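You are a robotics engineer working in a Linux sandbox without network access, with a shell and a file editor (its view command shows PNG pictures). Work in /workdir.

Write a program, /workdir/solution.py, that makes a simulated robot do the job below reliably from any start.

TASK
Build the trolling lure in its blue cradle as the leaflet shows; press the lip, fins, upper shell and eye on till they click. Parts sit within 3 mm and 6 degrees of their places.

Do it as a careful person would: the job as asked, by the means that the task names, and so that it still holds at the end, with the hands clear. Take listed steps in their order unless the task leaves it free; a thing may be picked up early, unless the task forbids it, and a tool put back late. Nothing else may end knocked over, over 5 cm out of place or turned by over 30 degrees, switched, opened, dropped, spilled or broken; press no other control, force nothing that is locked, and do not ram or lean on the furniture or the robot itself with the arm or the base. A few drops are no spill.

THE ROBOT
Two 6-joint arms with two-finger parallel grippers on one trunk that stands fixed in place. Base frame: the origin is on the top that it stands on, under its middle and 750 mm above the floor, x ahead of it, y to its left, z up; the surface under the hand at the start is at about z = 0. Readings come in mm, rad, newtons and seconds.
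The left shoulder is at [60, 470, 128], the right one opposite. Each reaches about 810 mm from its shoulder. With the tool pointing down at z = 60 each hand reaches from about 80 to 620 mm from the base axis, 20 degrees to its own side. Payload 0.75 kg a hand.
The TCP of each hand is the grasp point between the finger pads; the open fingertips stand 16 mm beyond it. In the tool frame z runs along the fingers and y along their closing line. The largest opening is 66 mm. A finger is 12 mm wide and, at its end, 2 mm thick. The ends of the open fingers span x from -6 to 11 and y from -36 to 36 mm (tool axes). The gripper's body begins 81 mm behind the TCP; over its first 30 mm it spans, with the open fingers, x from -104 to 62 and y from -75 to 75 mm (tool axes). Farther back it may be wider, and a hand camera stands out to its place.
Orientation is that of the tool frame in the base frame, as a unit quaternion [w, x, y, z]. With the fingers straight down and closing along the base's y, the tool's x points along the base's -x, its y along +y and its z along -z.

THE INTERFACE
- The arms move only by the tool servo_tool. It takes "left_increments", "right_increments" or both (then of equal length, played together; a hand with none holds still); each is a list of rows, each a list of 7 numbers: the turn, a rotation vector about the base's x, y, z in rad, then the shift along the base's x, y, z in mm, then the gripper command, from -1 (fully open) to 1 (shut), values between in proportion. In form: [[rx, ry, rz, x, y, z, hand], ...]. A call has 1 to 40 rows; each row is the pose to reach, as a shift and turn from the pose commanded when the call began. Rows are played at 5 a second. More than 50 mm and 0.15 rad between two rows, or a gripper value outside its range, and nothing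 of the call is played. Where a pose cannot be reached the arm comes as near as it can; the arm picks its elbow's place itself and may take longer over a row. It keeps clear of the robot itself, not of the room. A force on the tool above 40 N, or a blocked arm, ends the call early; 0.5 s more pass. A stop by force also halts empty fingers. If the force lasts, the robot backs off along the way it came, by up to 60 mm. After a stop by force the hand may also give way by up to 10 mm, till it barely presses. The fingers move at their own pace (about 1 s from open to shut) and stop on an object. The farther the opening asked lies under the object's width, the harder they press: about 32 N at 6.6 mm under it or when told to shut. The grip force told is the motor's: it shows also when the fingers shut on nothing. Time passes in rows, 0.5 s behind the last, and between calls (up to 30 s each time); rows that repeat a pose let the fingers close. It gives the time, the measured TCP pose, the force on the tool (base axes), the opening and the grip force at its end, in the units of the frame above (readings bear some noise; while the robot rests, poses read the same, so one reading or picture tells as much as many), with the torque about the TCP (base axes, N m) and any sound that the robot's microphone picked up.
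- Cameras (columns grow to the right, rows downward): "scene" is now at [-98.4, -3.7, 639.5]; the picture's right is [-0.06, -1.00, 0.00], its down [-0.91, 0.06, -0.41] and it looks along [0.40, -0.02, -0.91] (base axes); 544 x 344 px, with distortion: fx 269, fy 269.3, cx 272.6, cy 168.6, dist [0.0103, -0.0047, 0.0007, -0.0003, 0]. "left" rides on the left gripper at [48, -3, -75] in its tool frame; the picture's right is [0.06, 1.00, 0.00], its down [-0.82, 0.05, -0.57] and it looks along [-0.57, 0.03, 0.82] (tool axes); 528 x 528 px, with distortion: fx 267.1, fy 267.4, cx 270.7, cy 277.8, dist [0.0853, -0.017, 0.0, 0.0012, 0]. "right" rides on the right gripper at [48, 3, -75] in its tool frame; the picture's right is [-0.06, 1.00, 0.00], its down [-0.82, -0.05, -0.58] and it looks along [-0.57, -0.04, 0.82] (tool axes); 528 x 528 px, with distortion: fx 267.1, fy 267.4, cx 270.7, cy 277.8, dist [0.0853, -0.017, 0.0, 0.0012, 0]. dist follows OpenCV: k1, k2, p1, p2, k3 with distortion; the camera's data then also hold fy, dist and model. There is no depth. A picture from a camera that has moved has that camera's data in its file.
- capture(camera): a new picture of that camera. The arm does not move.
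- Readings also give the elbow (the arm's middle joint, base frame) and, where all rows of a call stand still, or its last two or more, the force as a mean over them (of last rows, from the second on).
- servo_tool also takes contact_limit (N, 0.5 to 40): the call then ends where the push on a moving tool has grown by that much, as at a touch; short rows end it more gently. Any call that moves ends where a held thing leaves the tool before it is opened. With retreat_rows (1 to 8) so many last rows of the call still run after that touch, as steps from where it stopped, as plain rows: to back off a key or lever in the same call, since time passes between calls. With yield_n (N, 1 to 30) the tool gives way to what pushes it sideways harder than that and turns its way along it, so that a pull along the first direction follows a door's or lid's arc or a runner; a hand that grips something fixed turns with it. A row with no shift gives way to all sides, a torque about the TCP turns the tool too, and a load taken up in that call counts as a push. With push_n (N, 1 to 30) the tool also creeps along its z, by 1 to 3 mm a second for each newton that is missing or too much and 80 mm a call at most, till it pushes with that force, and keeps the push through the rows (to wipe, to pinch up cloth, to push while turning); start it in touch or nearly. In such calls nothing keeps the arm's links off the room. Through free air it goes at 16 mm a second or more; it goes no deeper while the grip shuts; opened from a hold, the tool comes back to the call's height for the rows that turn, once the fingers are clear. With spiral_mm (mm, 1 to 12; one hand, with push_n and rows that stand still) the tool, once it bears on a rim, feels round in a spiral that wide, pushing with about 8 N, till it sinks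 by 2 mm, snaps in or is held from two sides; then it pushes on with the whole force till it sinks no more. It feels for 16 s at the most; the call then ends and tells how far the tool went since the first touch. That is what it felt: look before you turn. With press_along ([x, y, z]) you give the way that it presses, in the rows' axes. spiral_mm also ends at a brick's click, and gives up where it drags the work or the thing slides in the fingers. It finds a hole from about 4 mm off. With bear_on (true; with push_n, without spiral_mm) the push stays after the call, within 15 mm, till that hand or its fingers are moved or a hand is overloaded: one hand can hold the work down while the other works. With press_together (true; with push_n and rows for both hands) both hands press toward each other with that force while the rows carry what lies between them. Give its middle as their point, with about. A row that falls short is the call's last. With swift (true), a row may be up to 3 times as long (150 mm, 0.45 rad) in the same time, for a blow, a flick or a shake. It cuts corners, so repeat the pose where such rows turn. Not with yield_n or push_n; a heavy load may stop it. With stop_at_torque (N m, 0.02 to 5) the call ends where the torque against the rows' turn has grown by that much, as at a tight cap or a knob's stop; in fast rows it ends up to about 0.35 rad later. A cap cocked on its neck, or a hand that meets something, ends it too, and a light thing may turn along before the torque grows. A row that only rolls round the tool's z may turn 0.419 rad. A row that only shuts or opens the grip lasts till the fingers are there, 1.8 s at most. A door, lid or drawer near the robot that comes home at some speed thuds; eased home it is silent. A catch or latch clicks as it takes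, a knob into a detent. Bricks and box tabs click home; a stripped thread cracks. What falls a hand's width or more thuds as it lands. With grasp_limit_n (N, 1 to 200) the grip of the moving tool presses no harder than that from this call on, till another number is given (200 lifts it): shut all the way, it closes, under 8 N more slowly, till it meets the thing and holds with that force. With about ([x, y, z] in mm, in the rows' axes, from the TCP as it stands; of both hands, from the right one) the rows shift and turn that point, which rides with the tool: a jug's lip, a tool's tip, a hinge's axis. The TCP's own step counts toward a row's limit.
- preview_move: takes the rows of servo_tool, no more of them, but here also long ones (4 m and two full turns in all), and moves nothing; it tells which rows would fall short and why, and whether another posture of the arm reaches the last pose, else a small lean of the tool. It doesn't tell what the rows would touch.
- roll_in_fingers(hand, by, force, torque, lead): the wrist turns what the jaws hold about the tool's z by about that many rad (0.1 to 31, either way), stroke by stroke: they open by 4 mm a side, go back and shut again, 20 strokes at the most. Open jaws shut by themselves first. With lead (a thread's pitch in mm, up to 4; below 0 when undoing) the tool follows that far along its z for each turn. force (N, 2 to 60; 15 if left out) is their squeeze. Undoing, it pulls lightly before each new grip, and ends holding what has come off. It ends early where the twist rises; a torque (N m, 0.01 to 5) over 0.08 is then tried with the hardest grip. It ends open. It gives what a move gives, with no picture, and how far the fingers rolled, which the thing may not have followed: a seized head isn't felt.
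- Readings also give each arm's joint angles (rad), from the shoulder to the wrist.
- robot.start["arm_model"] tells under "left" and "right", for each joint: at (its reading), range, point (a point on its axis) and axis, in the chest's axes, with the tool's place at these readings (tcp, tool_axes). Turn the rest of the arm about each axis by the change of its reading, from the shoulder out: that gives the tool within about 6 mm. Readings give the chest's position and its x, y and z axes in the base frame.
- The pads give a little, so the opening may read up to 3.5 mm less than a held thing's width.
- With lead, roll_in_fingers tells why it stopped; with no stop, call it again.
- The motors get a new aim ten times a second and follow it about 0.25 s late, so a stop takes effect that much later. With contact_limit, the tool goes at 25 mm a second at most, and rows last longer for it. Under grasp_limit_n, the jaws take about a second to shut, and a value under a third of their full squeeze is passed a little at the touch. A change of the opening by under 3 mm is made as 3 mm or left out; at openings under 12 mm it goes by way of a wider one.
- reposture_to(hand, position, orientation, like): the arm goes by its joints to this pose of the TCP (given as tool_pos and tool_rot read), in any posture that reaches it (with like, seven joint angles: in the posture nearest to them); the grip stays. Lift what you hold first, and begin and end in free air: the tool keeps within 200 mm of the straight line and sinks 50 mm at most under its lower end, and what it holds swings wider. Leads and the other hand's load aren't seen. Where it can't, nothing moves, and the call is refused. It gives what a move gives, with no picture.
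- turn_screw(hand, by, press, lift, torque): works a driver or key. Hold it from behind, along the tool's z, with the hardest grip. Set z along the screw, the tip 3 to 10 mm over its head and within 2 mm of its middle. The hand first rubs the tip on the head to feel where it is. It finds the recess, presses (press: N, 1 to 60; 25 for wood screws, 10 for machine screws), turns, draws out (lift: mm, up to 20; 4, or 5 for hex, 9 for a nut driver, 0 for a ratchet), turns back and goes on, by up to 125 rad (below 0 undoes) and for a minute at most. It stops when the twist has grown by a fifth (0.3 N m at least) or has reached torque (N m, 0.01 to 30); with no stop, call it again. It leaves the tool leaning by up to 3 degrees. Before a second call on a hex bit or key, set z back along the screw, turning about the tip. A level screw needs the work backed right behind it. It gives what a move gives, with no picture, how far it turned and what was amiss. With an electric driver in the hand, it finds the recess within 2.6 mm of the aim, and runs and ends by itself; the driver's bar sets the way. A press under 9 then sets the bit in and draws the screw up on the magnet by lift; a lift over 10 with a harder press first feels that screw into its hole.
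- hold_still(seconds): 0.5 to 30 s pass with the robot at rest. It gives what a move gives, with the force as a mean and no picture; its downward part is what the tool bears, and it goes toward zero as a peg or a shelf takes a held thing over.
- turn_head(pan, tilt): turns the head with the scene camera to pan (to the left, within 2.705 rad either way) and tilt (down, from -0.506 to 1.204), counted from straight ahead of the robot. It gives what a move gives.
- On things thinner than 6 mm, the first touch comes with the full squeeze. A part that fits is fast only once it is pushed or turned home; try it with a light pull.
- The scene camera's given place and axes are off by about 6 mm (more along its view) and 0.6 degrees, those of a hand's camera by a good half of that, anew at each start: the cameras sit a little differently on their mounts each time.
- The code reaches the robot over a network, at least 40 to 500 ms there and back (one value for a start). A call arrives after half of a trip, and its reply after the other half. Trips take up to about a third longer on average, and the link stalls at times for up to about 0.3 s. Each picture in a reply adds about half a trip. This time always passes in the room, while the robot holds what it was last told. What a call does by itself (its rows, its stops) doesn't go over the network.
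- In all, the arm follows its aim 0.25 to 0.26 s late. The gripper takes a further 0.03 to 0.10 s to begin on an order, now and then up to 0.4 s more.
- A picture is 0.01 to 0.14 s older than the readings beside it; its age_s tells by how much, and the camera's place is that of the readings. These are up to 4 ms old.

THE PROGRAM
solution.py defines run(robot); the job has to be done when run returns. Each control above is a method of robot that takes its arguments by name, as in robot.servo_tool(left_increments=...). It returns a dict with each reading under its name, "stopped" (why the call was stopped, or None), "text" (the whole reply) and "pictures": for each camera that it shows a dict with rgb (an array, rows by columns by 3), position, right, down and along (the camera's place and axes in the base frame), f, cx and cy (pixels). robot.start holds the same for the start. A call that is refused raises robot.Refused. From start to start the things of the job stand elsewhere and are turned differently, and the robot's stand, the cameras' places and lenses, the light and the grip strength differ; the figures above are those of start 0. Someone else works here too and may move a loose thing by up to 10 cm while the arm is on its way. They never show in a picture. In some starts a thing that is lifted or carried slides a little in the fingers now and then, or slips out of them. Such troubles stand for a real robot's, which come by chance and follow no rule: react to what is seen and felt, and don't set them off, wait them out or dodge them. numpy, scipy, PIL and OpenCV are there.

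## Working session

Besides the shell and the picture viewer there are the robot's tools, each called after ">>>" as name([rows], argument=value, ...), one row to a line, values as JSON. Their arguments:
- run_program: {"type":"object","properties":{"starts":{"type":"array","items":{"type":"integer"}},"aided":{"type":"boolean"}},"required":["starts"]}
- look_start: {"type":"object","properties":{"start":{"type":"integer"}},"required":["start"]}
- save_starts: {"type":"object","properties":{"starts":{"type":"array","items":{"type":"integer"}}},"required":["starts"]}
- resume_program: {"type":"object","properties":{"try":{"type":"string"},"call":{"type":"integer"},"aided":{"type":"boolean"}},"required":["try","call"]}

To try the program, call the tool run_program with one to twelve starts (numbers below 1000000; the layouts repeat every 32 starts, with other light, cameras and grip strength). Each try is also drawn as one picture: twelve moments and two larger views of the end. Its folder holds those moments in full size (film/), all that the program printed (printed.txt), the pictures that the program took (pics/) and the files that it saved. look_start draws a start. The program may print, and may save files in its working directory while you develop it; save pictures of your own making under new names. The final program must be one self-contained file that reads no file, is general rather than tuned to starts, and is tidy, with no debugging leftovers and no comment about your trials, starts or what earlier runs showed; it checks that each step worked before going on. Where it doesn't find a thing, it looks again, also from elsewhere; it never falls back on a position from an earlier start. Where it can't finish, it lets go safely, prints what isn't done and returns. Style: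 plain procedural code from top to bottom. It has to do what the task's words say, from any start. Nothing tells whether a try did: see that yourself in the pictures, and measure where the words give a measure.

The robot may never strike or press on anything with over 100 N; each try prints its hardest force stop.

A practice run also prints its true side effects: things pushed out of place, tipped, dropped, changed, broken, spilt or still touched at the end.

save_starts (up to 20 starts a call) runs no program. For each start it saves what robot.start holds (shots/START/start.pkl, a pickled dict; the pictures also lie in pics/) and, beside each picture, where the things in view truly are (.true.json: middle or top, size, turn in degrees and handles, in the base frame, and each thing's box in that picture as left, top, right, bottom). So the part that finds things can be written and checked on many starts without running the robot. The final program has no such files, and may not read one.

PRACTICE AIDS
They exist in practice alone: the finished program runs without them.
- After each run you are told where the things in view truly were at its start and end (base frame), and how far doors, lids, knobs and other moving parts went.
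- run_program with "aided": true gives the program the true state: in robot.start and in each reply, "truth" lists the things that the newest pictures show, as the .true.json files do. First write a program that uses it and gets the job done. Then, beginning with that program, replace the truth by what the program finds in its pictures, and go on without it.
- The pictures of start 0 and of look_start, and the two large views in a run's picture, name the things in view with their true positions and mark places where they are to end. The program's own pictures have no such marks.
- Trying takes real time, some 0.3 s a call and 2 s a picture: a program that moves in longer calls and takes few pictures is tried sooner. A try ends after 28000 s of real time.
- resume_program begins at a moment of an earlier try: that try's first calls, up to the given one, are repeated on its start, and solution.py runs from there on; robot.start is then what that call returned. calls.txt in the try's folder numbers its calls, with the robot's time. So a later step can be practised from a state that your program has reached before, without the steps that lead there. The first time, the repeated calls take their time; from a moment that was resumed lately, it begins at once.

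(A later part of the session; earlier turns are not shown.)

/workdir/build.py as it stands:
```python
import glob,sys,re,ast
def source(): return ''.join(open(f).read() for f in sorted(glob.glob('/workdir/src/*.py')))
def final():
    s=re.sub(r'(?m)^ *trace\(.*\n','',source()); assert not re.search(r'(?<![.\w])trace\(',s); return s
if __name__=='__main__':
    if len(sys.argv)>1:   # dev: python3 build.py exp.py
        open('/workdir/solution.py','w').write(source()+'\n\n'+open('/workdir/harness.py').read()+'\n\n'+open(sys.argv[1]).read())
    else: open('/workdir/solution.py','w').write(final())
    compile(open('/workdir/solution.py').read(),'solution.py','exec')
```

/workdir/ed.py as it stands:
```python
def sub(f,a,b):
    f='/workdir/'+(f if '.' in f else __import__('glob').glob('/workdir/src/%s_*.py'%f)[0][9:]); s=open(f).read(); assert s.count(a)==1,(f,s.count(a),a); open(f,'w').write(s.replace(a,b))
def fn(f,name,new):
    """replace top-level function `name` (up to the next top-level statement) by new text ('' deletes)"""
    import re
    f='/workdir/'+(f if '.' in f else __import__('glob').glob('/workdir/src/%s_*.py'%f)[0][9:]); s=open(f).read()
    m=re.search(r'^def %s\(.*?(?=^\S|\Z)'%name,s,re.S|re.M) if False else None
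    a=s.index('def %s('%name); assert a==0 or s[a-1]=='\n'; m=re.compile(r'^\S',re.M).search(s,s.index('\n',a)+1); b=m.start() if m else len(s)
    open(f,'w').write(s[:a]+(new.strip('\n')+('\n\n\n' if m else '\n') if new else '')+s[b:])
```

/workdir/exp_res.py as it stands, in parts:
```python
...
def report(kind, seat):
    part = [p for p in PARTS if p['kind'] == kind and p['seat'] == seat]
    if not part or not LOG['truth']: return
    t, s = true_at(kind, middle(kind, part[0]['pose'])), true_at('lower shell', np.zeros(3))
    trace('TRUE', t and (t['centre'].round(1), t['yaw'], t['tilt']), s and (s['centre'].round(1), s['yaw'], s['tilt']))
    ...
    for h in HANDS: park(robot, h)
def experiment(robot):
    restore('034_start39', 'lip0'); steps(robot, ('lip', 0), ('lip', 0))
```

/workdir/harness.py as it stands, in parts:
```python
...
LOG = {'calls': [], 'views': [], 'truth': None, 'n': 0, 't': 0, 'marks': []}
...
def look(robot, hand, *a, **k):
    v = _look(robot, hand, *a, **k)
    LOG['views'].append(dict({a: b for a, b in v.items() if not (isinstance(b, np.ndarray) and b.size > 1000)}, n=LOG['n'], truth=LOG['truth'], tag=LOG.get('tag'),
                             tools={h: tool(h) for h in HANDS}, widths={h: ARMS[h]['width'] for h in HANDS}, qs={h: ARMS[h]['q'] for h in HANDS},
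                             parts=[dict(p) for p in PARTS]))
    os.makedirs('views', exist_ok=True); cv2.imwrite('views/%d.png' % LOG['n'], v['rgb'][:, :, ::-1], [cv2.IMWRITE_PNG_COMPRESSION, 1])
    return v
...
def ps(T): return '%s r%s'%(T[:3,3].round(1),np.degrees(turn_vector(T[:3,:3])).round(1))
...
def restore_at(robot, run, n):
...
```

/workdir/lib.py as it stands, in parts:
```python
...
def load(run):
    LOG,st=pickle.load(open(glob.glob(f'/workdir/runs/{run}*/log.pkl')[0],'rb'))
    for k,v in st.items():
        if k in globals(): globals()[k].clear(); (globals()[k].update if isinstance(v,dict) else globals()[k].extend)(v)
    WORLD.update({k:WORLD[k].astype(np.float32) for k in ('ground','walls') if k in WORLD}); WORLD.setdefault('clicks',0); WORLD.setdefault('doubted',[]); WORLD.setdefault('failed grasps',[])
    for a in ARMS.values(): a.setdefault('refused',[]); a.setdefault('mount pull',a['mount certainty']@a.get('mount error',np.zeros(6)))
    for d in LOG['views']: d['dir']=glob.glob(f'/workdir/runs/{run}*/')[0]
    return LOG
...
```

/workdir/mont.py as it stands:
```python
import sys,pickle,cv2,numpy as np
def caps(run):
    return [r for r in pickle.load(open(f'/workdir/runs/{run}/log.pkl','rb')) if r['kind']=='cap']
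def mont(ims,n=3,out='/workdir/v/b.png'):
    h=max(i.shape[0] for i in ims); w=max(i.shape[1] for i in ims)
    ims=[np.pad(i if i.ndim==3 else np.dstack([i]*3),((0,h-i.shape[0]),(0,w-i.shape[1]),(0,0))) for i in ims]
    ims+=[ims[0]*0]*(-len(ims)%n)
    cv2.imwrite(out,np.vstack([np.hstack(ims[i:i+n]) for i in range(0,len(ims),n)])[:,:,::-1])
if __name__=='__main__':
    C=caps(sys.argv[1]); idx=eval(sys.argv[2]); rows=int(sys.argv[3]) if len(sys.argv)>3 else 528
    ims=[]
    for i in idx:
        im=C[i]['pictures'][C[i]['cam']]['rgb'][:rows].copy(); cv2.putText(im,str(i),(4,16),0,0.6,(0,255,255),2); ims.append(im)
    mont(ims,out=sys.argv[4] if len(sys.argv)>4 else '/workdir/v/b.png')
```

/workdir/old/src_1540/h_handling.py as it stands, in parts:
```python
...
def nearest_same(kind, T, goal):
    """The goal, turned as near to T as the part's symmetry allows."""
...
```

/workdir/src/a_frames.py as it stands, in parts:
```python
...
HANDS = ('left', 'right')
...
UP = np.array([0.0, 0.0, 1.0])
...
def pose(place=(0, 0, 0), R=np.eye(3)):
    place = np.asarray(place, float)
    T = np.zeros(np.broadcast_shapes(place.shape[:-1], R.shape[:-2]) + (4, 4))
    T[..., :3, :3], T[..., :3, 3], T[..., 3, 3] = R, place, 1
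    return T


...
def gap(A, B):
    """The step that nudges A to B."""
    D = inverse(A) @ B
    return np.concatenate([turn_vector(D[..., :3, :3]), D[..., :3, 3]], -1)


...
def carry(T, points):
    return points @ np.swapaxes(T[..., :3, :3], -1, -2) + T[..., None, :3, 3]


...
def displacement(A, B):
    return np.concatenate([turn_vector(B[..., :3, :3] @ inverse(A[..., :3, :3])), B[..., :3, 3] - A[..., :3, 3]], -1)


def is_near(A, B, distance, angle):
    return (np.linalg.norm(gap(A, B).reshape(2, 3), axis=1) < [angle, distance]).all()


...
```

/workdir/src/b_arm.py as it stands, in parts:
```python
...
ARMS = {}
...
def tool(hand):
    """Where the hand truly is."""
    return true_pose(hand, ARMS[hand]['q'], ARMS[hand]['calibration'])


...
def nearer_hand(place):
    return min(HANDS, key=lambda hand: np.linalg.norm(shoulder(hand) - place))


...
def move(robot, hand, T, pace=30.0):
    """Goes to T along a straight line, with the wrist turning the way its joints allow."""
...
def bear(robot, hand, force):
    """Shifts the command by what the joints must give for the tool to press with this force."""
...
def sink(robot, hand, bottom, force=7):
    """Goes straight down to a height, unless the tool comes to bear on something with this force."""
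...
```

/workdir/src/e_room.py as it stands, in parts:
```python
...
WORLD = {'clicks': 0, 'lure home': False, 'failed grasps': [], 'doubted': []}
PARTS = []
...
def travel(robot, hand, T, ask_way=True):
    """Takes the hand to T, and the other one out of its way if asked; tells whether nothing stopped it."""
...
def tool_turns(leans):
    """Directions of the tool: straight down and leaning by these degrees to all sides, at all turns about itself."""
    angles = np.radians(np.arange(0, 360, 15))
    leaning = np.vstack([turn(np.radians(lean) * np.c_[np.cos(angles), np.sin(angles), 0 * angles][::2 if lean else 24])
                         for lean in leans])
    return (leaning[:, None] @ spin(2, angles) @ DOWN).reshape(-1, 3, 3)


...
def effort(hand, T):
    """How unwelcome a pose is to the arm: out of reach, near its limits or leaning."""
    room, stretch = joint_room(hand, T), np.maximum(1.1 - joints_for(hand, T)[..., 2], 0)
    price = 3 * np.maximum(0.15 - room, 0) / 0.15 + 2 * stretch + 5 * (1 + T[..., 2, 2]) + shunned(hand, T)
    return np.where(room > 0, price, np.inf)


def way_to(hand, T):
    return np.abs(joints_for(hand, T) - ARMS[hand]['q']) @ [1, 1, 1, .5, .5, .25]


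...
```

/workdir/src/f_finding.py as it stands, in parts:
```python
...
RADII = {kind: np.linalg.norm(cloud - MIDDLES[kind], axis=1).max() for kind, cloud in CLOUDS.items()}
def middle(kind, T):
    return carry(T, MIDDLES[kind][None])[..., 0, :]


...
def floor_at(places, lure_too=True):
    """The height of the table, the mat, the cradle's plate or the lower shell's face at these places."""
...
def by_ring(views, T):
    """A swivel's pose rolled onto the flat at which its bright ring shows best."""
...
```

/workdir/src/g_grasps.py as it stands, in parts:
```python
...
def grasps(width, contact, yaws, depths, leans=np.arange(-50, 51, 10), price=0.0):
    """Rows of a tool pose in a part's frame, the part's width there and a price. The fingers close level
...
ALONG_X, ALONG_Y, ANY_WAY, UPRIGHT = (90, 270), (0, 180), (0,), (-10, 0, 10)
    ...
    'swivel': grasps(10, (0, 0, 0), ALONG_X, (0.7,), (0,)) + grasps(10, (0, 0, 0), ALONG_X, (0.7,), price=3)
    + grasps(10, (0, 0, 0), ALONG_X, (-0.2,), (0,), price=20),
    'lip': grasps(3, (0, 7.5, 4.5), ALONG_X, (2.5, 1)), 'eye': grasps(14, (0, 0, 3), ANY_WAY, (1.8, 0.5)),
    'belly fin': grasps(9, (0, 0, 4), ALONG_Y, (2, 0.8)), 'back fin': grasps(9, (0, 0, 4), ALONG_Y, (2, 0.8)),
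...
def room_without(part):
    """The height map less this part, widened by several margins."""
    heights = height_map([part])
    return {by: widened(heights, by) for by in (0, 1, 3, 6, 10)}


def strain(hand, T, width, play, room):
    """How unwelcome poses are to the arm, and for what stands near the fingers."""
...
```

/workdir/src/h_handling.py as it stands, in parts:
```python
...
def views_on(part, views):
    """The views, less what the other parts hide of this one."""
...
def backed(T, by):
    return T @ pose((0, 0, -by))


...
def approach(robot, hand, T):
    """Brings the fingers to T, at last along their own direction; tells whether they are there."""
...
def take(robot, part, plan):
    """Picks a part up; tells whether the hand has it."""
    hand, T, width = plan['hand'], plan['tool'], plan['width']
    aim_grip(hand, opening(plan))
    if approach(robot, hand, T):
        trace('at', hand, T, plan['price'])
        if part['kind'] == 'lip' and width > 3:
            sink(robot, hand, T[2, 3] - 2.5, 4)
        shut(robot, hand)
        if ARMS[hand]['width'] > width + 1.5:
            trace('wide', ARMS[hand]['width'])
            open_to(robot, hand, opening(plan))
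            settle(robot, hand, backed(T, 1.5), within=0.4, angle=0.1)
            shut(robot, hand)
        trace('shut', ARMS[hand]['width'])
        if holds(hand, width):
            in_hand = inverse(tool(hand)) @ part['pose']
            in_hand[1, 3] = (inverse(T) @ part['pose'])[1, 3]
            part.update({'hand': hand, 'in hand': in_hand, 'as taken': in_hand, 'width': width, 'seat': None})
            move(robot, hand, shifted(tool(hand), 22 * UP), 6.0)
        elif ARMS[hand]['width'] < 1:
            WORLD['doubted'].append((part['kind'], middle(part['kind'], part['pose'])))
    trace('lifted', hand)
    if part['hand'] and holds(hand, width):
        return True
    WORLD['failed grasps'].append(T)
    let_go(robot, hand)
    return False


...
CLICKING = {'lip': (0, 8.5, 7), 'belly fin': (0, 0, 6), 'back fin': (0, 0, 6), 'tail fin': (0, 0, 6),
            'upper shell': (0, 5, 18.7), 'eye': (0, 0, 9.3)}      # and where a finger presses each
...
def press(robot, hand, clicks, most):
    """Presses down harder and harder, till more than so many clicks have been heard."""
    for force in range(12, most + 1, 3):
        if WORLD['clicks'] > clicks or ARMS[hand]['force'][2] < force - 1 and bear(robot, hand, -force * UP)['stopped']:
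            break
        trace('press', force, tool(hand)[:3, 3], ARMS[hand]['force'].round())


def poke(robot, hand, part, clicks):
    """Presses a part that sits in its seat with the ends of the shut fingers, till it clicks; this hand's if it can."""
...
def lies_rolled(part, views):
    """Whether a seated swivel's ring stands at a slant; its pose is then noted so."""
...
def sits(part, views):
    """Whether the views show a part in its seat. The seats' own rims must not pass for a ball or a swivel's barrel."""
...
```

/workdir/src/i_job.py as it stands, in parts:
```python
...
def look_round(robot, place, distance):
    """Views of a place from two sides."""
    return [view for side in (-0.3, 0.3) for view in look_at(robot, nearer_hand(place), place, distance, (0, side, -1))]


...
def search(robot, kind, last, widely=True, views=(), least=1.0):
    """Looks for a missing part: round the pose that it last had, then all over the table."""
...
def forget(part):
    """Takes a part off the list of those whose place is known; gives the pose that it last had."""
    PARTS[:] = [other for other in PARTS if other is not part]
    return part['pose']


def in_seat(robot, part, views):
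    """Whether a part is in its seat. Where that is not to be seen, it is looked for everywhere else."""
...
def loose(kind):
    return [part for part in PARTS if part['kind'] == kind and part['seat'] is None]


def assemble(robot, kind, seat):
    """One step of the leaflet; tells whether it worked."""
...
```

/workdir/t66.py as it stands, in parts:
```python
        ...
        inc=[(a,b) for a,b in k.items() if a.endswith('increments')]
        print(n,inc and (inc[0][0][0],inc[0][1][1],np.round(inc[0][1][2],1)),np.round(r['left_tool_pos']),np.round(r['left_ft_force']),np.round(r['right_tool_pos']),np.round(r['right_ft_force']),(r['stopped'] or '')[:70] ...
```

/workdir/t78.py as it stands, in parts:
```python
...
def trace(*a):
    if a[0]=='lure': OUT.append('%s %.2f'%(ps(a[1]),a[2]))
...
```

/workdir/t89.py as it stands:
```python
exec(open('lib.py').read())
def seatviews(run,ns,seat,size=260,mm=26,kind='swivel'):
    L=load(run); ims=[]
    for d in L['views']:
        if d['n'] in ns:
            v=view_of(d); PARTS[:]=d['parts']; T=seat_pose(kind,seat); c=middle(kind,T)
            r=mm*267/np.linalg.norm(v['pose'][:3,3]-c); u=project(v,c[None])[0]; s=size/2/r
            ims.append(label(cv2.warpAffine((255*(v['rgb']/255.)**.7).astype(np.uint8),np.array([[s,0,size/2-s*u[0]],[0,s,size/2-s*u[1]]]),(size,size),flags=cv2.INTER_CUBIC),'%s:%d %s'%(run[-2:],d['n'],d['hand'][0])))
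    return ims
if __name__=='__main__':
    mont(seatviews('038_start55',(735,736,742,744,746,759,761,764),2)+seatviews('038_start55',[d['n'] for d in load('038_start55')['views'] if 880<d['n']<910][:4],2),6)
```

View /workdir/v/b.png

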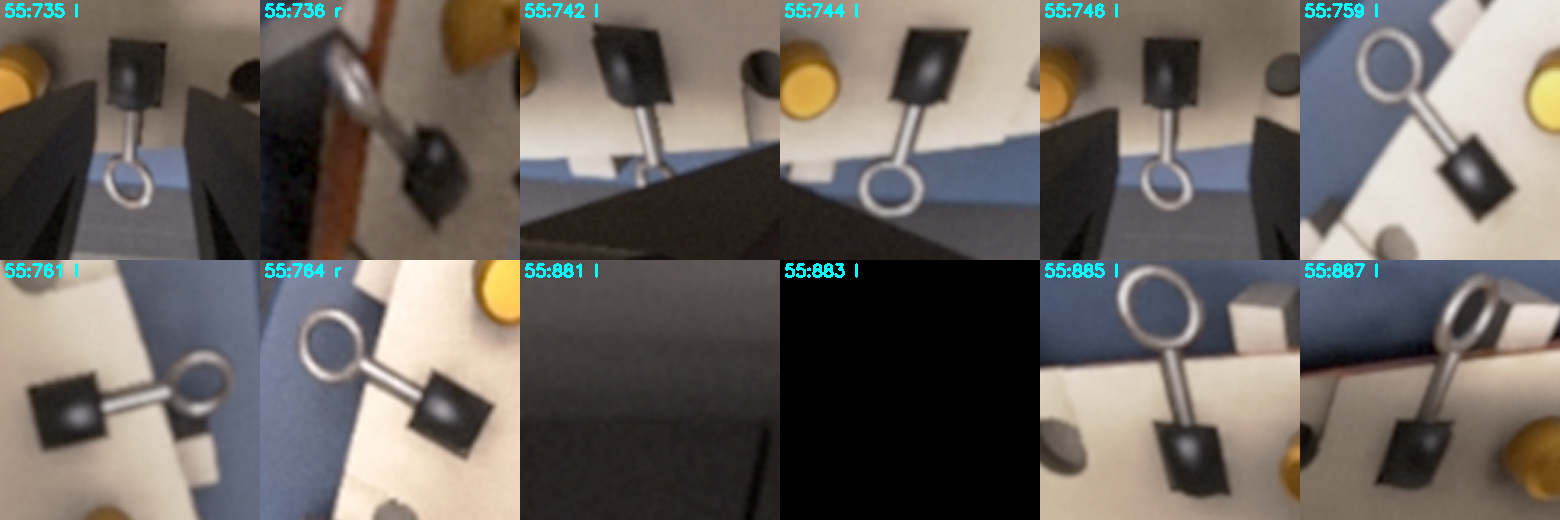

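```bash
cd /workdir; python3 - <<'EOF'
import glob,re
rows=[]
for f in sorted(glob.glob('runs/03[0478]_*/trace.txt')):
    s=open(f).read()
    for blk in re.split(r'(?m)^(?=\d+ =====)',s)[1:]:
        if 'swivel' not in blk.split('\n')[0]: continue
        L=blk.split('\n')
        for i,l in enumerate(L):
            if ' low ' in l:
                n=[float(x) for x in re.findall(r'-?\d+\.?\d*',l)]
                at=[x for x in L[:i] if ' at ' in x][-1]; a=[float(x) for x in re.findall(r'-?\d+\.?\d*',at)]
                held=[[float(y) for y in re.findall(r'-?\d+\.?\d*',x)] for x in L[L.index(at):i] if ' held ' in x]
                nxt=' '.join(L[i+1:i+7]); tr=re.search(r'TRUE \(array\([^)]*\), \S+ (\S+)\)',nxt)
                rows.append((n[3],f.split('/')[1].replace('_start','.'),blk.split()[3],n[1],n[2],n[6],a[3],a[7],round(sum(h[3] for h in held),1),round(sum(h[4] for h in held),0),'ROLLED' if 'rolled' in nxt else '', 'felt' if 'felt' in nxt else '',tr.group(1) if tr else ''))
rows.sort(reverse=True); print(len(rows))
for r in rows[:34]: print(*r)
print([r for r in rows[34:] if r[10] or r[12] not in ('','0','1','2','3','180','179','178')])
import numpy as np; print(np.histogram([r[0] for r in rows],np.arange(-1.5,3,.5)))
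EOF
```

```text
137
3.61 037.20 0 1.45 -3.15 12.8 -0.5 0.0 0.5 0.0  felt 
3.07 034.101 0 -0.08 0.25 9.2 0.1 0.0 -1.0 0.0   0
2.84 030.38 2 1.02 0.17 13.6 1.6 0.0 -1.2 -3.0   0
2.42 038.57 1 -0.29 -0.38 7.4 -0.1 0.0 -1.2 1.0   
2.4 030.46 2 -0.26 -0.27 14.0 0.4 1.0 -0.1 3.0   30
2.3 030.37 2 0.45 0.23 14.8 0.3 0.0 -0.7 -2.0   0
2.03 037.25 2 0.29 -0.24 10.1 -0.2 0.0 0.3 4.0   
1.99 030.40 1 -0.16 0.32 11.6 0.9 0.0 -0.2 1.0   3
1.91 030.44 1 0.07 0.05 8.6 -0.0 0.0 -1.2 -3.0   0
1.88 034.68 2 0.28 0.03 14.1 0.5 0.0 -0.9 -6.0   0
1.87 037.17 1 -0.06 -0.58 12.2 -0.1 0.0 -0.3 -0.0   
1.85 030.77 0 0.09 -0.21 12.5 0.2 0.0 -0.8 3.0   0
1.77 034.72 0 0.45 0.49 7.5 0.7 0.0 -0.2 -2.0   0
1.75 038.58 0 -0.18 -0.59 21.4 0.3 0.0 -0.4 -1.0   
1.74 038.55 2 -0.46 -0.04 15.2 0.2 0.0 0.1 -2.0 ROLLED  
1.71 038.57 0 -0.14 -0.05 13.5 0.3 0.0 -0.6 0.0   
1.63 037.22 1 -0.75 -0.32 18.1 0.4 0.0 0.1 -2.0   
1.59 037.21 2 -0.2 0.28 10.6 0.6 0.0 1.7 4.0   
1.55 034.35 2 0.82 0.42 9.4 0.5 0.0 0.3 0.0   1
1.49 030.76 2 0.0 0.66 13.0 0.3 0.0 0.5 3.0   0
1.48 037.26 2 0.07 0.54 12.9 0.9 0.0 0.4 -2.0   
1.48 037.25 1 -0.22 0.52 11.2 0.7 0.0 -0.2 -3.0   
1.47 038.74 2 0.5 0.05 14.7 0.3 0.0 -0.7 -4.0   
1.47 037.25 0 0.11 0.14 12.2 0.8 0.0 0.5 -1.0   
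1.47 037.17 0 0.1 -0.0 14.7 -0.6 0.0 -1.0 0.0   
1.43 038.57 2 0.19 0.67 7.2 -0.3 0.0 0.2 4.0   
1.41 037.16 1 0.8 0.33 11.5 0.6 0.0 0.3 -6.0 ROLLED  
1.4 030.79 1 -0.6 0.08 16.5 -0.1 0.0 0.3 -2.0   0
1.39 037.19 1 0.14 0.24 13.9 -0.0 0.0 0.0 3.0   
1.38 030.40 2 -0.44 -0.62 13.6 -0.1 0.0 -0.2 2.0   0
1.33 034.41 1 0.29 0.25 14.7 -0.2 0.0 -0.5 -3.0   0
1.32 030.44 0 0.29 -0.07 13.3 0.2 0.0 0.4 1.0   0
1.3 030.47 1 -0.32 -0.05 16.1 0.4 0.0 0.7 -4.0   0
1.28 038.74 0 -0.94 0.19 10.5 0.5 0.0 0.9 2.0   
[(0.82, '030.76', '1', 1.03, 0.21, 8.7, 0.4, 0.0, 0.3, -2.0, '', '', '13')]
(array([ 2, 12, 26, 28, 22, 28, 12,  4]), array([-1.5, -1. , -0.5,  0. ,  0.5,  1. ,  1.5,  2. ,  2.5]))
```

```bash
cd /workdir; cat > e84.py <<'EOF'
exec(open('ed.py').read())
sub('g','''    + grasps(10, (0, 0, 0), ALONG_X, (-0.2,), (0,), price=20),
''','''    + grasps(10, (0, 23, 0), ALONG_X, (2,), UPRIGHT, price=9) + grasps(10, (0, 0, 0), ALONG_X, (-0.2,), (0,), price=20),
''')
EOF
python3 e84.py; python3 - <<'EOF'
s=open('/workdir/exp.py').read(); s=s[:s.index('def experiment')]+'''def experiment(robot):
    restore_at(robot, '038_start55', 736); LOG['tag']=('swivel',2); WORLD['doubted']=[]; WORLD['failed grasps']=[]
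    trace('=====','swivel',2)
    part=[p for p in PARTS if p['kind']=='swivel' and p['seat']==2][0]
    print(lies_rolled(part,[look(robot,h) for h in HANDS]))
    print(assemble(robot,'swivel',2)); report('swivel',2)
'''
open('/workdir/exp_res.py','w').write(s)
EOF
python3 build.py exp_res.py
```

```text
(no output)
```

>>> resume_program(try="038_start55", call=736, aided=true)

```text
start 55: the program ran to its end; ended at 1697 s after 174 calls; force stops 0; side effects: none; picture: runs/039_start55/film.png
truly, at the start (base frame, mm): lower lure shell middle [318.0, 179.0, 24.0], turned -90.0 degrees; lead ballast weight middle [329.0, 347.0, 21.0], turned -56.0 degrees; lead ballast weight middle [119.0, 349.0, 21.0], turned 55.0 degrees; brass ballast weight middle [93.0, 196.0, 20.0], turned -59.0 degrees; brass ballast weight middle [113.0, 253.0, 20.0], turned 131.0 degrees; rattle ball middle [244.0, 240.0, 16.0], turned 44.0 degrees; rattle ball middle [395.0, 185.0, 6.0], turned 80.0 degrees; hook swivel middle [240.0, 138.0, 23.0], turned -90.0 degrees; hook swivel middle [240.0, 76.0, 23.0], turned -90.0 degrees; hook swivel middle [240.0, 14.0, 23.0], turned -90.0 degrees; diving lip middle [235.0, -160.0, 26.0], turned -50.0 degrees; tail fin middle [74.0, -205.0, 12.0], turned -34.0 degrees; back fin middle [306.0, -255.0, 12.0], turned -23.0 degrees; belly fin middle [72.0, -100.0, 11.0], turned -88.0 degrees; upper lure shell middle [318.0, -90.0, 30.0], turned -90.0 degrees; lure eye middle [242.0, -219.0, 17.0], turned -7.0 degrees
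truly, at the end (base frame, mm): lower lure shell middle [146.0, 52.0, 34.0], turned -90.0 degrees; lead ballast weight middle [136.0, 92.0, 44.0], turned -120.0 degrees; lead ballast weight middle [136.0, 68.0, 44.0], turned -150.0 degrees; brass ballast weight middle [137.0, 44.0, 44.0], turned -58.0 degrees; brass ballast weight middle [139.0, 22.0, 44.0], turned 124.0 degrees; rattle ball middle [156.0, 86.0, 44.0], turned 110.0 degrees; rattle ball middle [156.0, 113.0, 44.0], turned 74.0 degrees; rattle ball middle [156.0, 60.0, 44.0], turned -145.0 degrees; hook swivel middle [123.0, 116.0, 44.0], turned -179.0 degrees; hook swivel middle [129.0, -1.0, 44.0], turned -180.0 degrees; hook swivel middle [148.0, 154.0, 44.0], turned 91.0 degrees; tail fin middle [74.0, -205.0, 12.0], turned -34.0 degrees; belly fin middle [71.0, -100.0, 11.0], turned -88.0 degrees; upper lure shell middle [318.0, -90.0, 30.0], turned -90.0 degrees; lure eye middle [242.0, -219.0, 17.0], turned -7.0 degrees; lure cradle middle [146.0, 53.0, 26.0], turned -90.0 degrees
True
True
calls 910 pics 44 sim t 1696 real 484 cpu 201
```

```bash
cd /workdir; grep -vE " (search|watch|MARK|lure) " runs/039_start55/trace.txt | cut -c1-150 | head -70
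```

```text
736 ===== swivel 2
738 rolled
738 plan left swivel@[-88.5 -50.1 44.3] s0.74 True 25.39
748 confirm swivel@[-88.5 -50.1 44.3] s0.74 swivel@[-88.5 -50. 44.8] s0.61
748 rested [ 1. -0.3 4.8] r[ 3. -1.6 -0.9] 0.30 0.60
756 at left [-0.3 0.2 -0.3] r[-1. 0.4 -0.2] lean 11 25.55
757 shut 0.90
757 lifted 0.90
765 rested [-0.1 -0.5 3. ] r[10.3 -3.9 -3.3] 0.49 0.57
765 plan right swivel@[-88.6 -50.5 49.1] s0.45 True 30.10
771 confirm swivel@[-88.6 -50.5 49.1] s0.45 swivel@[-88.5 -50.3 46.1] s0.41
771 rested [-1.4 0.4 4.3] r[67.1 -4.3 -1.5] 0.22 0.51
780 at right [-0.4 -0.6 0.3] r[-0.5 -0.2 0.1] lean 27 34.44
781 shut 0.90
781 lifted 0.90
788 rested [-2.4 -0.8 14.9] r[-12.3 11.6 -2.3] 0.44 0.47
788 plan left swivel@[-52.9 -74.2 36.3] s0.46 False inf
792 rested [-0.9 -0.6 7. ] r[2.8 3.2 1.2] 0.49 0.55
792 plan right swivel@[-49.8 -49.8 42.5] s0.54 True 41.33
801 confirm swivel@[-49.8 -49.8 42.5] s0.54 swivel@[-49.1 -49.2 43.4] s0.29
818 rested [ 3.6 -0.9 4.1] r[32.6 34.4 9.8] 0.39 0.46
818 plan right swivel@[-85.8 -50. 37.9] s0.47 True 48.11
824 confirm swivel@[-85.8 -50. 37.9] s0.47 swivel@[-86.3 -49.9 37.1] s0.40
824 rested [-1.4 0.9 5.1] r[30.1 31.7 9.7] 0.34 0.40
834 at right [ 0.5 0.8 -1.3] r[-0.6 0.3 0.3] lean 4 48.11
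835 shut 8.40
836 lifted 8.40
838 reply stopped in row 7 (right hand): the held thing left the tool; the commanded thud
838 down [ 0.3 0.9 84.1] r[0.8 0.2 0.3] [-0.29 -0.9 1. ]
845 rested [0. 0. 0.2] r[-4.6 0. -0.2] 0.81 0.84
845 plan right swivel@[ 3.6 -165. 15.1] s0.84 True 15.74
851 confirm swivel@[ 3.6 -165. 15.1] s0.84 swivel@[ 3.4 -165.1 16.1] s0.67
851 rested [ 0.4 -0.2 -1.1] r[-2.2 -1.3 0.5] 0.64 0.67
860 at right [-0.4 -0.2 0.1] r[-1.2 -0.9 0.7] lean 0 15.68
861 shut 8.40
862 lifted 8.40
868 down [ 0.5 -2.5 -0.7] r[-0.2 0.2 0.5] [0.56 3.31 4.3 ]
875 rested [-0. 0. 0.3] r[-4.9 0.6 -0.1] 0.84 0.84
875 plan right swivel@[ -17.7 -164.7 14.9] s0.84 False 1.38
881 confirm swivel@[ -17.7 -164.7 14.9] s0.84 swivel@[ -17.7 -164.6 15.5] s0.73
881 rested [ 0.1 0. -0.1] r[5. 0.6 0. ] 0.73 0.73
887 at right [-0.2 0.2 0.7] r[ 0.1 0.3 -0.1] lean 0 1.31
888 shut 8.40
889 lifted 8.40
896 held [-0.4 0. -0.2] r[ 0.5 0.1 -0.5] 0.51
896 miss [ 1.7 2. -1.1] r[ 1.3 0.2 -0.7]
901 held [-0.1 0. -0.1] r[ 0.8 -0.3 0.1] 0.56
901 miss [-0.3 0. -0. ] r[-0.3 -0.1 -0.5]
904 low [-0.57 0.2 1.47] [1.33 5.82 8.1 ]
910 seat [-0.2 -0.1 0. ] r[0.1 0.2 0.1] 0.70 2
910 TRUE (array([-89., -51., 44.]), -180.0, 180) (array([-72., 2., 34.]), -90.0, 0)
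```

```bash
cd /workdir; cat > e85.py <<'EOF'
exec(open('ed.py').read())
sub('g','''    + grasps(10, (0, 23, 0), ALONG_X, (2,), UPRIGHT, price=9) + grasps(10, (0, 0, 0), ALONG_X, (-0.2,), (0,), price=20),
''','''    + grasps(10, (0, 0, 0), ALONG_X, (-0.2,), (0,), price=20),
''')
sub('h','''        if part['kind'] == 'lip' and width > 3:
''','''        if part['kind'] == 'lip' and width > 3 or part['kind'] == 'swivel' and T[2, 3] < floor_at(T[:3, 3]) + 2:
''')
fn('h','poke','''def poke(robot, hand, part, clicks=None):
    """Touches a seated part with the ends of the shut fingers, this hand's if it can; gives the hand that did it.

    A swivel's ring is only pushed down till it lies level. Any other part is pressed till it clicks."""
    kind, room = part['kind'], room_without(part)
    T = pose(carry(part['pose'], np.array([CLICKING.get(kind, (0, 23, 1))]))[0] + 3 * UP, tool_turns((0, 10, 20, 30)))
    askew = np.abs(T[:, :3, 0] @ part['pose'][:3, 1]) * (kind in ('lip', 'swivel')) + 5 * np.abs(T[:, 2, 0]) * (kind == 'swivel')
    prices = np.array([np.minimum(strain(side, T, 2, 0, room), 50 + effort(side, backed(T, 25))) + 0.3 * way_to(side, T)
                       + 6 * askew + 10 * (1 + T[:, 2, 2]) + 4 * (side != hand) for side in HANDS])
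    hand, T = HANDS[prices.min(1).argmin()], T[prices.min(0).argmin()]
    ARMS[hand]['grip'] = 1.0
    if travel(robot, hand, backed(T, 25)):
        if approach(robot, hand, T):
            sink(robot, hand, T[2, 3] - (3.5 if kind == 'swivel' else 5))
            trace('poke', tool(hand)[:3, 3] - T[:3, 3] + 3 * UP, ARMS[hand]['force'])
            press(robot, hand, clicks, {'swivel': 0, 'lip': 24}.get(kind, 30))
        bear(robot, hand, 0 * UP)
        move(robot, hand, backed(T, 24), 6.0)
    return hand
''')
fn('h','lies_rolled','')
fn('i','in_seat','''def in_seat(robot, part, views, touches=2):
    """Whether a part is in its seat. Where that is not to be seen, it is looked for everywhere else.

    A swivel whose ring stands at a slant gets so many touches; if they do not level it, it counts as loose."""
    kind, place = part['kind'], middle(part['kind'], part['pose'])
    if sits(part, views) or sits(part, views := look_round(robot, place, 125 + RADII[kind])):
        T = by_ring(views_on(part, views), part['pose']) if kind == 'swivel' else part['pose']
        if is_near(T, part['pose'], 1, 0.1):
            return True
        trace('rolled', gap(part['pose'], T))
        if touches:
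            ARMS[poke(robot, nearer_hand(place), part)]['grip'] = -1.0
            return in_seat(robot, part, [], touches - 1)
        part['pose'], part['seat'] = T, None
        return False
    if search(robot, kind, forget(part)):
        found = PARTS[-1]['pose']
        trace('strayed', PARTS[-1], displacement(nearest_same(kind, found, part['pose']), found))
        if not is_near(found, nearest_same(kind, found, part['pose']), 2.5, 0.12):
            return False
        PARTS.pop()
    PARTS.append(part)
    return True
''')
EOF
python3 e85.py; cat ed.py; grep -n -B3 -A3 "^def sits" src/h_handling.py; python3 - <<'EOF'
s=open('/workdir/exp.py').read(); s=s[:s.index('def experiment')]+'''def experiment(robot):
    restore_at(robot, '038_start55', 736); LOG['tag']=('swivel',2); WORLD['doubted']=[]; WORLD['failed grasps']=[]
    trace('=====','swivel',2)
    part=[p for p in PARTS if p['kind']=='swivel' and p['seat']==2][0]
    views=[look(robot,h) for h in HANDS]; report('swivel',2)
    print(in_seat(robot,part,views)); report('swivel',2)
'''
open('/workdir/exp_res.py','w').write(s)
EOF
python3 build.py exp_res.py
```

```text
def sub(f,a,b):
    f='/workdir/'+(f if '.' in f else __import__('glob').glob('/workdir/src/%s_*.py'%f)[0][9:]); s=open(f).read(); assert s.count(a)==1,(f,s.count(a),a); open(f,'w').write(s.replace(a,b))
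def fn(f,name,new):
    """replace top-level function `name` (up to the next top-level statement) by new text ('' deletes)"""
    import re
    f='/workdir/'+(f if '.' in f else __import__('glob').glob('/workdir/src/%s_*.py'%f)[0][9:]); s=open(f).read()
    m=re.search(r'^def %s\(.*?(?=^\S|\Z)'%name,s,re.S|re.M) if False else None
    a=s.index('def %s('%name); assert a==0 or s[a-1]=='\n'; m=re.compile(r'^\S',re.M).search(s,s.index('\n',a)+1); b=m.start() if m else len(s)
    open(f,'w').write(s[:a]+(new.strip('\n')+('\n\n\n' if m else '\n') if new else '')+s[b:])
385-    return []
386-
387-
388:def sits(part, views):
389-    """Whether the views show a part in its seat. The seats' own rims must not pass for a ball or a swivel's barrel."""
390-    kind, T = part['kind'], part['pose']
391-    views = [view for view in views_on(part, views) if in_sight(view, carry(T, CLOUDS[kind][::20])).mean() > 0.4]
```

>>> resume_program(try="038_start55", call=736, aided=true)

```text
start 55: the program ran to its end; ended at 1258 s after 12 calls; force stops 0; side effects: none; picture: runs/040_start55/film.png
truly, at the start (base frame, mm): lower lure shell middle [318.0, 179.0, 24.0], turned -90.0 degrees; lead ballast weight middle [329.0, 347.0, 21.0], turned -56.0 degrees; lead ballast weight middle [119.0, 349.0, 21.0], turned 55.0 degrees; brass ballast weight middle [93.0, 196.0, 20.0], turned -59.0 degrees; brass ballast weight middle [113.0, 253.0, 20.0], turned 131.0 degrees; rattle ball middle [244.0, 240.0, 16.0], turned 44.0 degrees; rattle ball middle [395.0, 185.0, 6.0], turned 80.0 degrees; hook swivel middle [240.0, 138.0, 23.0], turned -90.0 degrees; hook swivel middle [240.0, 76.0, 23.0], turned -90.0 degrees; hook swivel middle [240.0, 14.0, 23.0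], turned -90.0 degrees; diving lip middle [235.0, -160.0, 26.0], turned -50.0 degrees; tail fin middle [74.0, -205.0, 12.0], turned -34.0 degrees; back fin middle [306.0, -255.0, 12.0], turned -23.0 degrees; belly fin middle [72.0, -100.0, 11.0], turned -88.0 degrees; upper lure shell middle [318.0, -90.0, 30.0], turned -90.0 degrees; lure eye middle [242.0, -219.0, 17.0], turned -7.0 degrees
truly, at the end (base frame, mm): lower lure shell middle [146.0, 51.0, 34.0], turned -90.0 degrees; lead ballast weight middle [136.0, 92.0, 44.0], turned -120.0 degrees; lead ballast weight middle [136.0, 68.0, 44.0], turned -150.0 degrees; brass ballast weight middle [137.0, 44.0, 44.0], turned -58.0 degrees; brass ballast weight middle [139.0, 22.0, 44.0], turned 124.0 degrees; rattle ball middle [156.0, 84.0, 44.0], turned 110.0 degrees; rattle ball middle [156.0, 60.0, 44.0], turned -147.0 degrees; hook swivel middle [123.0, 116.0, 44.0], turned -179.0 degrees; hook swivel middle [129.0, 0.0, 44.0], turned -179.0 degrees; hook swivel middle [148.0, 154.0, 44.0], turned 91.0 degrees; tail fin middle [74.0, -205.0, 12.0], turned -34.0 degrees; belly fin middle [72.0, -100.0, 11.0], turned -88.0 degrees; upper lure shell middle [318.0, -90.0, 30.0], turned -90.0 degrees; lure cradle middle [146.0, 53.0, 26.0], turned -90.0 degrees; lure work board middle [218.0, 50.0, 15.0], turned -90.0 degrees; leaflet middle [496.0, 90.0, 133.0], turned -91.0 degrees
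True
calls 748 pics 4 sim t 1258 real 21 cpu 4
```

```bash
cd /workdir; grep -vE " (search|watch|MARK|lure) " runs/040_start55/trace.txt | cut -c1-150 | head -30
```

```text
736 ===== swivel 2
738 TRUE (array([-89., -50., 44.]), -179.0, 27) (array([-72., 1., 34.]), -90.0, 0)
738 seat [ 0.1 -0.2 0.2] r[-0.1 0.2 0.4] 0.39 2
738 rolled [-0. 0. 0.] r[-0. 30. -0.]
743 seat [0. 0. 0.] r[ 0. -0. -0.] 0.00 0
748 seat [-0.1 0.1 -0.1] r[ 0.1 -0.1 -0.1] 0.55 2
748 TRUE (array([-89., -50., 44.]), -179.0, 27) (array([-72., 1., 34.]), -90.0, 0)
```

```bash
cd /workdir; cat > t90.py <<'EOF'
exec(open('t89.py').read().split("if __name__")[0])
L=load('040_start55')
for c in L['calls']: print(c[0],c[1],{k:(v[1],np.round(v[2],2)) if isinstance(v,tuple) else v for k,v in c[2].items()},c[3].get('stopped'),c[3].get('left_tool_pos'),c[3].get('left_gripper_width'),c[3].get('left_ft_force'))
PARTS[:]=L['views'][-1]['parts']; part=[p for p in PARTS if p['kind']=='swivel' and p['seat']==2][0]
print(ps(part['pose']))
mont(seatviews('040_start55',range(999),2),6)
EOF
python3 t90.py
```

```text
737 capture {'camera': 'left'} None None None None
738 capture {'camera': 'right'} None None None None
739 servo_tool {'left_increments': (9, array([  0.01,   0.  ,   0.01,  -2.04,  -3.73, 159.07,   0.55]))} None [147.1, -2.4, 253.6] 14.6 [-1.2, 7.4, -3.0]
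740 servo_tool {'left_increments': (28, array([ -0.08,  -0.11,   2.69, 127.63, 371.73, -12.43,   0.55]))} None [275.2, 366.4, 240.1] 14.6 [4.3, -1.4, 2.3]
741 servo_tool {'left_increments': (5, array([ -0.02,  -0.01,   0.  ,   1.54,   1.88, -50.64,   0.55]))} None [275.1, 369.4, 190.0] 14.6 [2.1, -0.8, 0.7]
742 servo_tool {'right_increments': (9, array([  0.03,   0.01,  -0.01,  -1.42,   2.45, 157.94,   1.  ]))} None [275.0, 369.5, 190.0] 14.6 [2.1, -1.8, 1.3]
743 servo_tool {'right_increments': (39, array([ -0.76,  -0.73,   2.43,  95.51, 147.98,  -6.43,   1.  ]))} None [274.8, 369.7, 189.9] 14.6 [2.1, -0.4, -0.4]
744 servo_tool {'right_increments': (15, array([ -0.35,   0.17,   1.21,  48.69,  29.77, -18.81,  -1.  ]))} None [274.7, 369.8, 190.0] 14.6 [0.8, -0.9, 0.6]
745 servo_tool {'right_increments': (7, array([   0.03,   -0.01,    0.02,   -1.31,   -4.24, -121.54,   -1.  ]))} None [274.7, 369.8, 190.0] 14.6 [1.0, -0.7, -0.2]
746 capture {'camera': 'right'} None None None None
747 servo_tool {'right_increments': (4, array([ 0.01, -0.01,  0.  , -2.01,  0.36,  6.01, -1.  ]))} None [274.7, 369.9, 190.1] 14.6 [0.8, -0.9, 0.2]
748 capture {'camera': 'right'} None None None None
[-77.  -50.1  44.4] r[-0.2 -0.5 90. ]
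```

View /workdir/v/b.png

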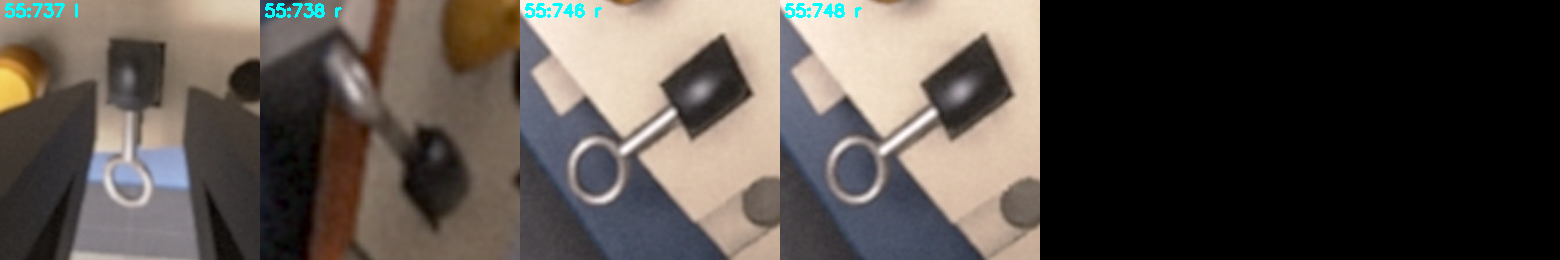

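```bash
cd /workdir; python3 - <<'EOF'
exec(open('lib.py').read())
L=load('040_start55')
for c in L['calls']:
    if c[0] in(743,): print([l for l in c[3]['text'].split('\n') if 'reach' in l], c[3]['right_tool_pos'], c[3]['right_joint angles'])
import collections
for r in sorted(glob.glob('runs/03[78]_*')):
    L=pickle.load(open(r+'/log.pkl','rb'))[0]
    o=[(c[0],[k for k in c[2] if 'incr' in k][0][0],np.round(c[3][[k for k in c[2] if 'incr' in k][0].replace('increments','tool_pos')]).astype(int).tolist(),re.sub(r'.*out of reach','',[l for l in c[3]['text'].split('\n') if 'out of reach' in l][0])[:70]) for c in L['calls'] if 'out of reach' in c[3].get('text','')] if (re:=__import__('re')) else 0
    if o: print(r[5:],len(o),o[:5])
EOF
```

```text
["right hand out of reach, approached as far as the arm can: row 22 (row 22: the arm would meet the robot's body; short by 4.0 mm and 0.07 rad)"] [66.2, -44.0, 249.5] [1.707, 0.133, 0.0, 1.374, -0.33, 1.517, -1.215]
037_start20 16 [(1115, 'r', [184, 119, 76], ', approached as far as the arm can: row 6 (row 6: the arm would meet t'), (1116, 'r', [184, 119, 75], ', approached as far as the arm can: row 1 (row 1: the arm would meet t'), (1117, 'r', [184, 119, 75], ', approached as far as the arm can: row 1 (row 1: the arm would meet t'), (1118, 'r', [184, 119, 75], ', approached as far as the arm can: row 1 (row 1: the arm would meet t'), (1119, 'r', [184, 118, 75], ', approached as far as the arm can: row 2 (row 2: the arm would meet t')]
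037_start22 3 [(181, 'l', [50, 82, 241], ', approached as far as the arm can: row 8 (row 8: the arm would meet t'), (182, 'l', [50, 82, 241], ', approached as far as the arm can: row 1 (row 1: the arm would meet t'), (183, 'l', [50, 82, 241], ', approached as far as the arm can: row 1 (row 1: the arm would meet t')]
037_start26 5 [(1236, 'r', [225, 96, 63], ', approached as far as the arm can: row 1 (row 1: the arm is stretched'), (1237, 'r', [225, 96, 63], ', approached as far as the arm can: row 1 (row 1: the arm is stretched'), (1238, 'r', [225, 96, 63], ', approached as far as the arm can: row 1 (row 1: the arm is stretched'), (1239, 'r', [225, 96, 63], ', approached as far as the arm can: row 1 (row 1: the arm is stretched'), (1240, 'r', [225, 96, 63], ', approached as far as the arm can: row 1 (row 1: the arm is stretched')]
038_start28 55 [(274, 'l', [213, 356, 40], ', approached as far as the arm can: row 3 (row 3: the arm would meet t'), (275, 'l', [212, 356, 40], ', approached as far as the arm can: row 1 (row 1: the arm would meet t'), (276, 'l', [213, 355, 40], ', approached as far as the arm can: row 1 (row 1: the arm would meet t'), (277, 'l', [212, 355, 40], ', approached as far as the arm can: row 1 (row 1: the arm would meet t'), (278, 'l', [212, 355, 40], ', approached as far as the arm can: row 1 (row 1: the arm would meet t')]
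038_start55 1 [(325, 'l', [175, 389, 69], ', approached as far as the arm can: row 7 (row 7: the arm would meet t')]
```

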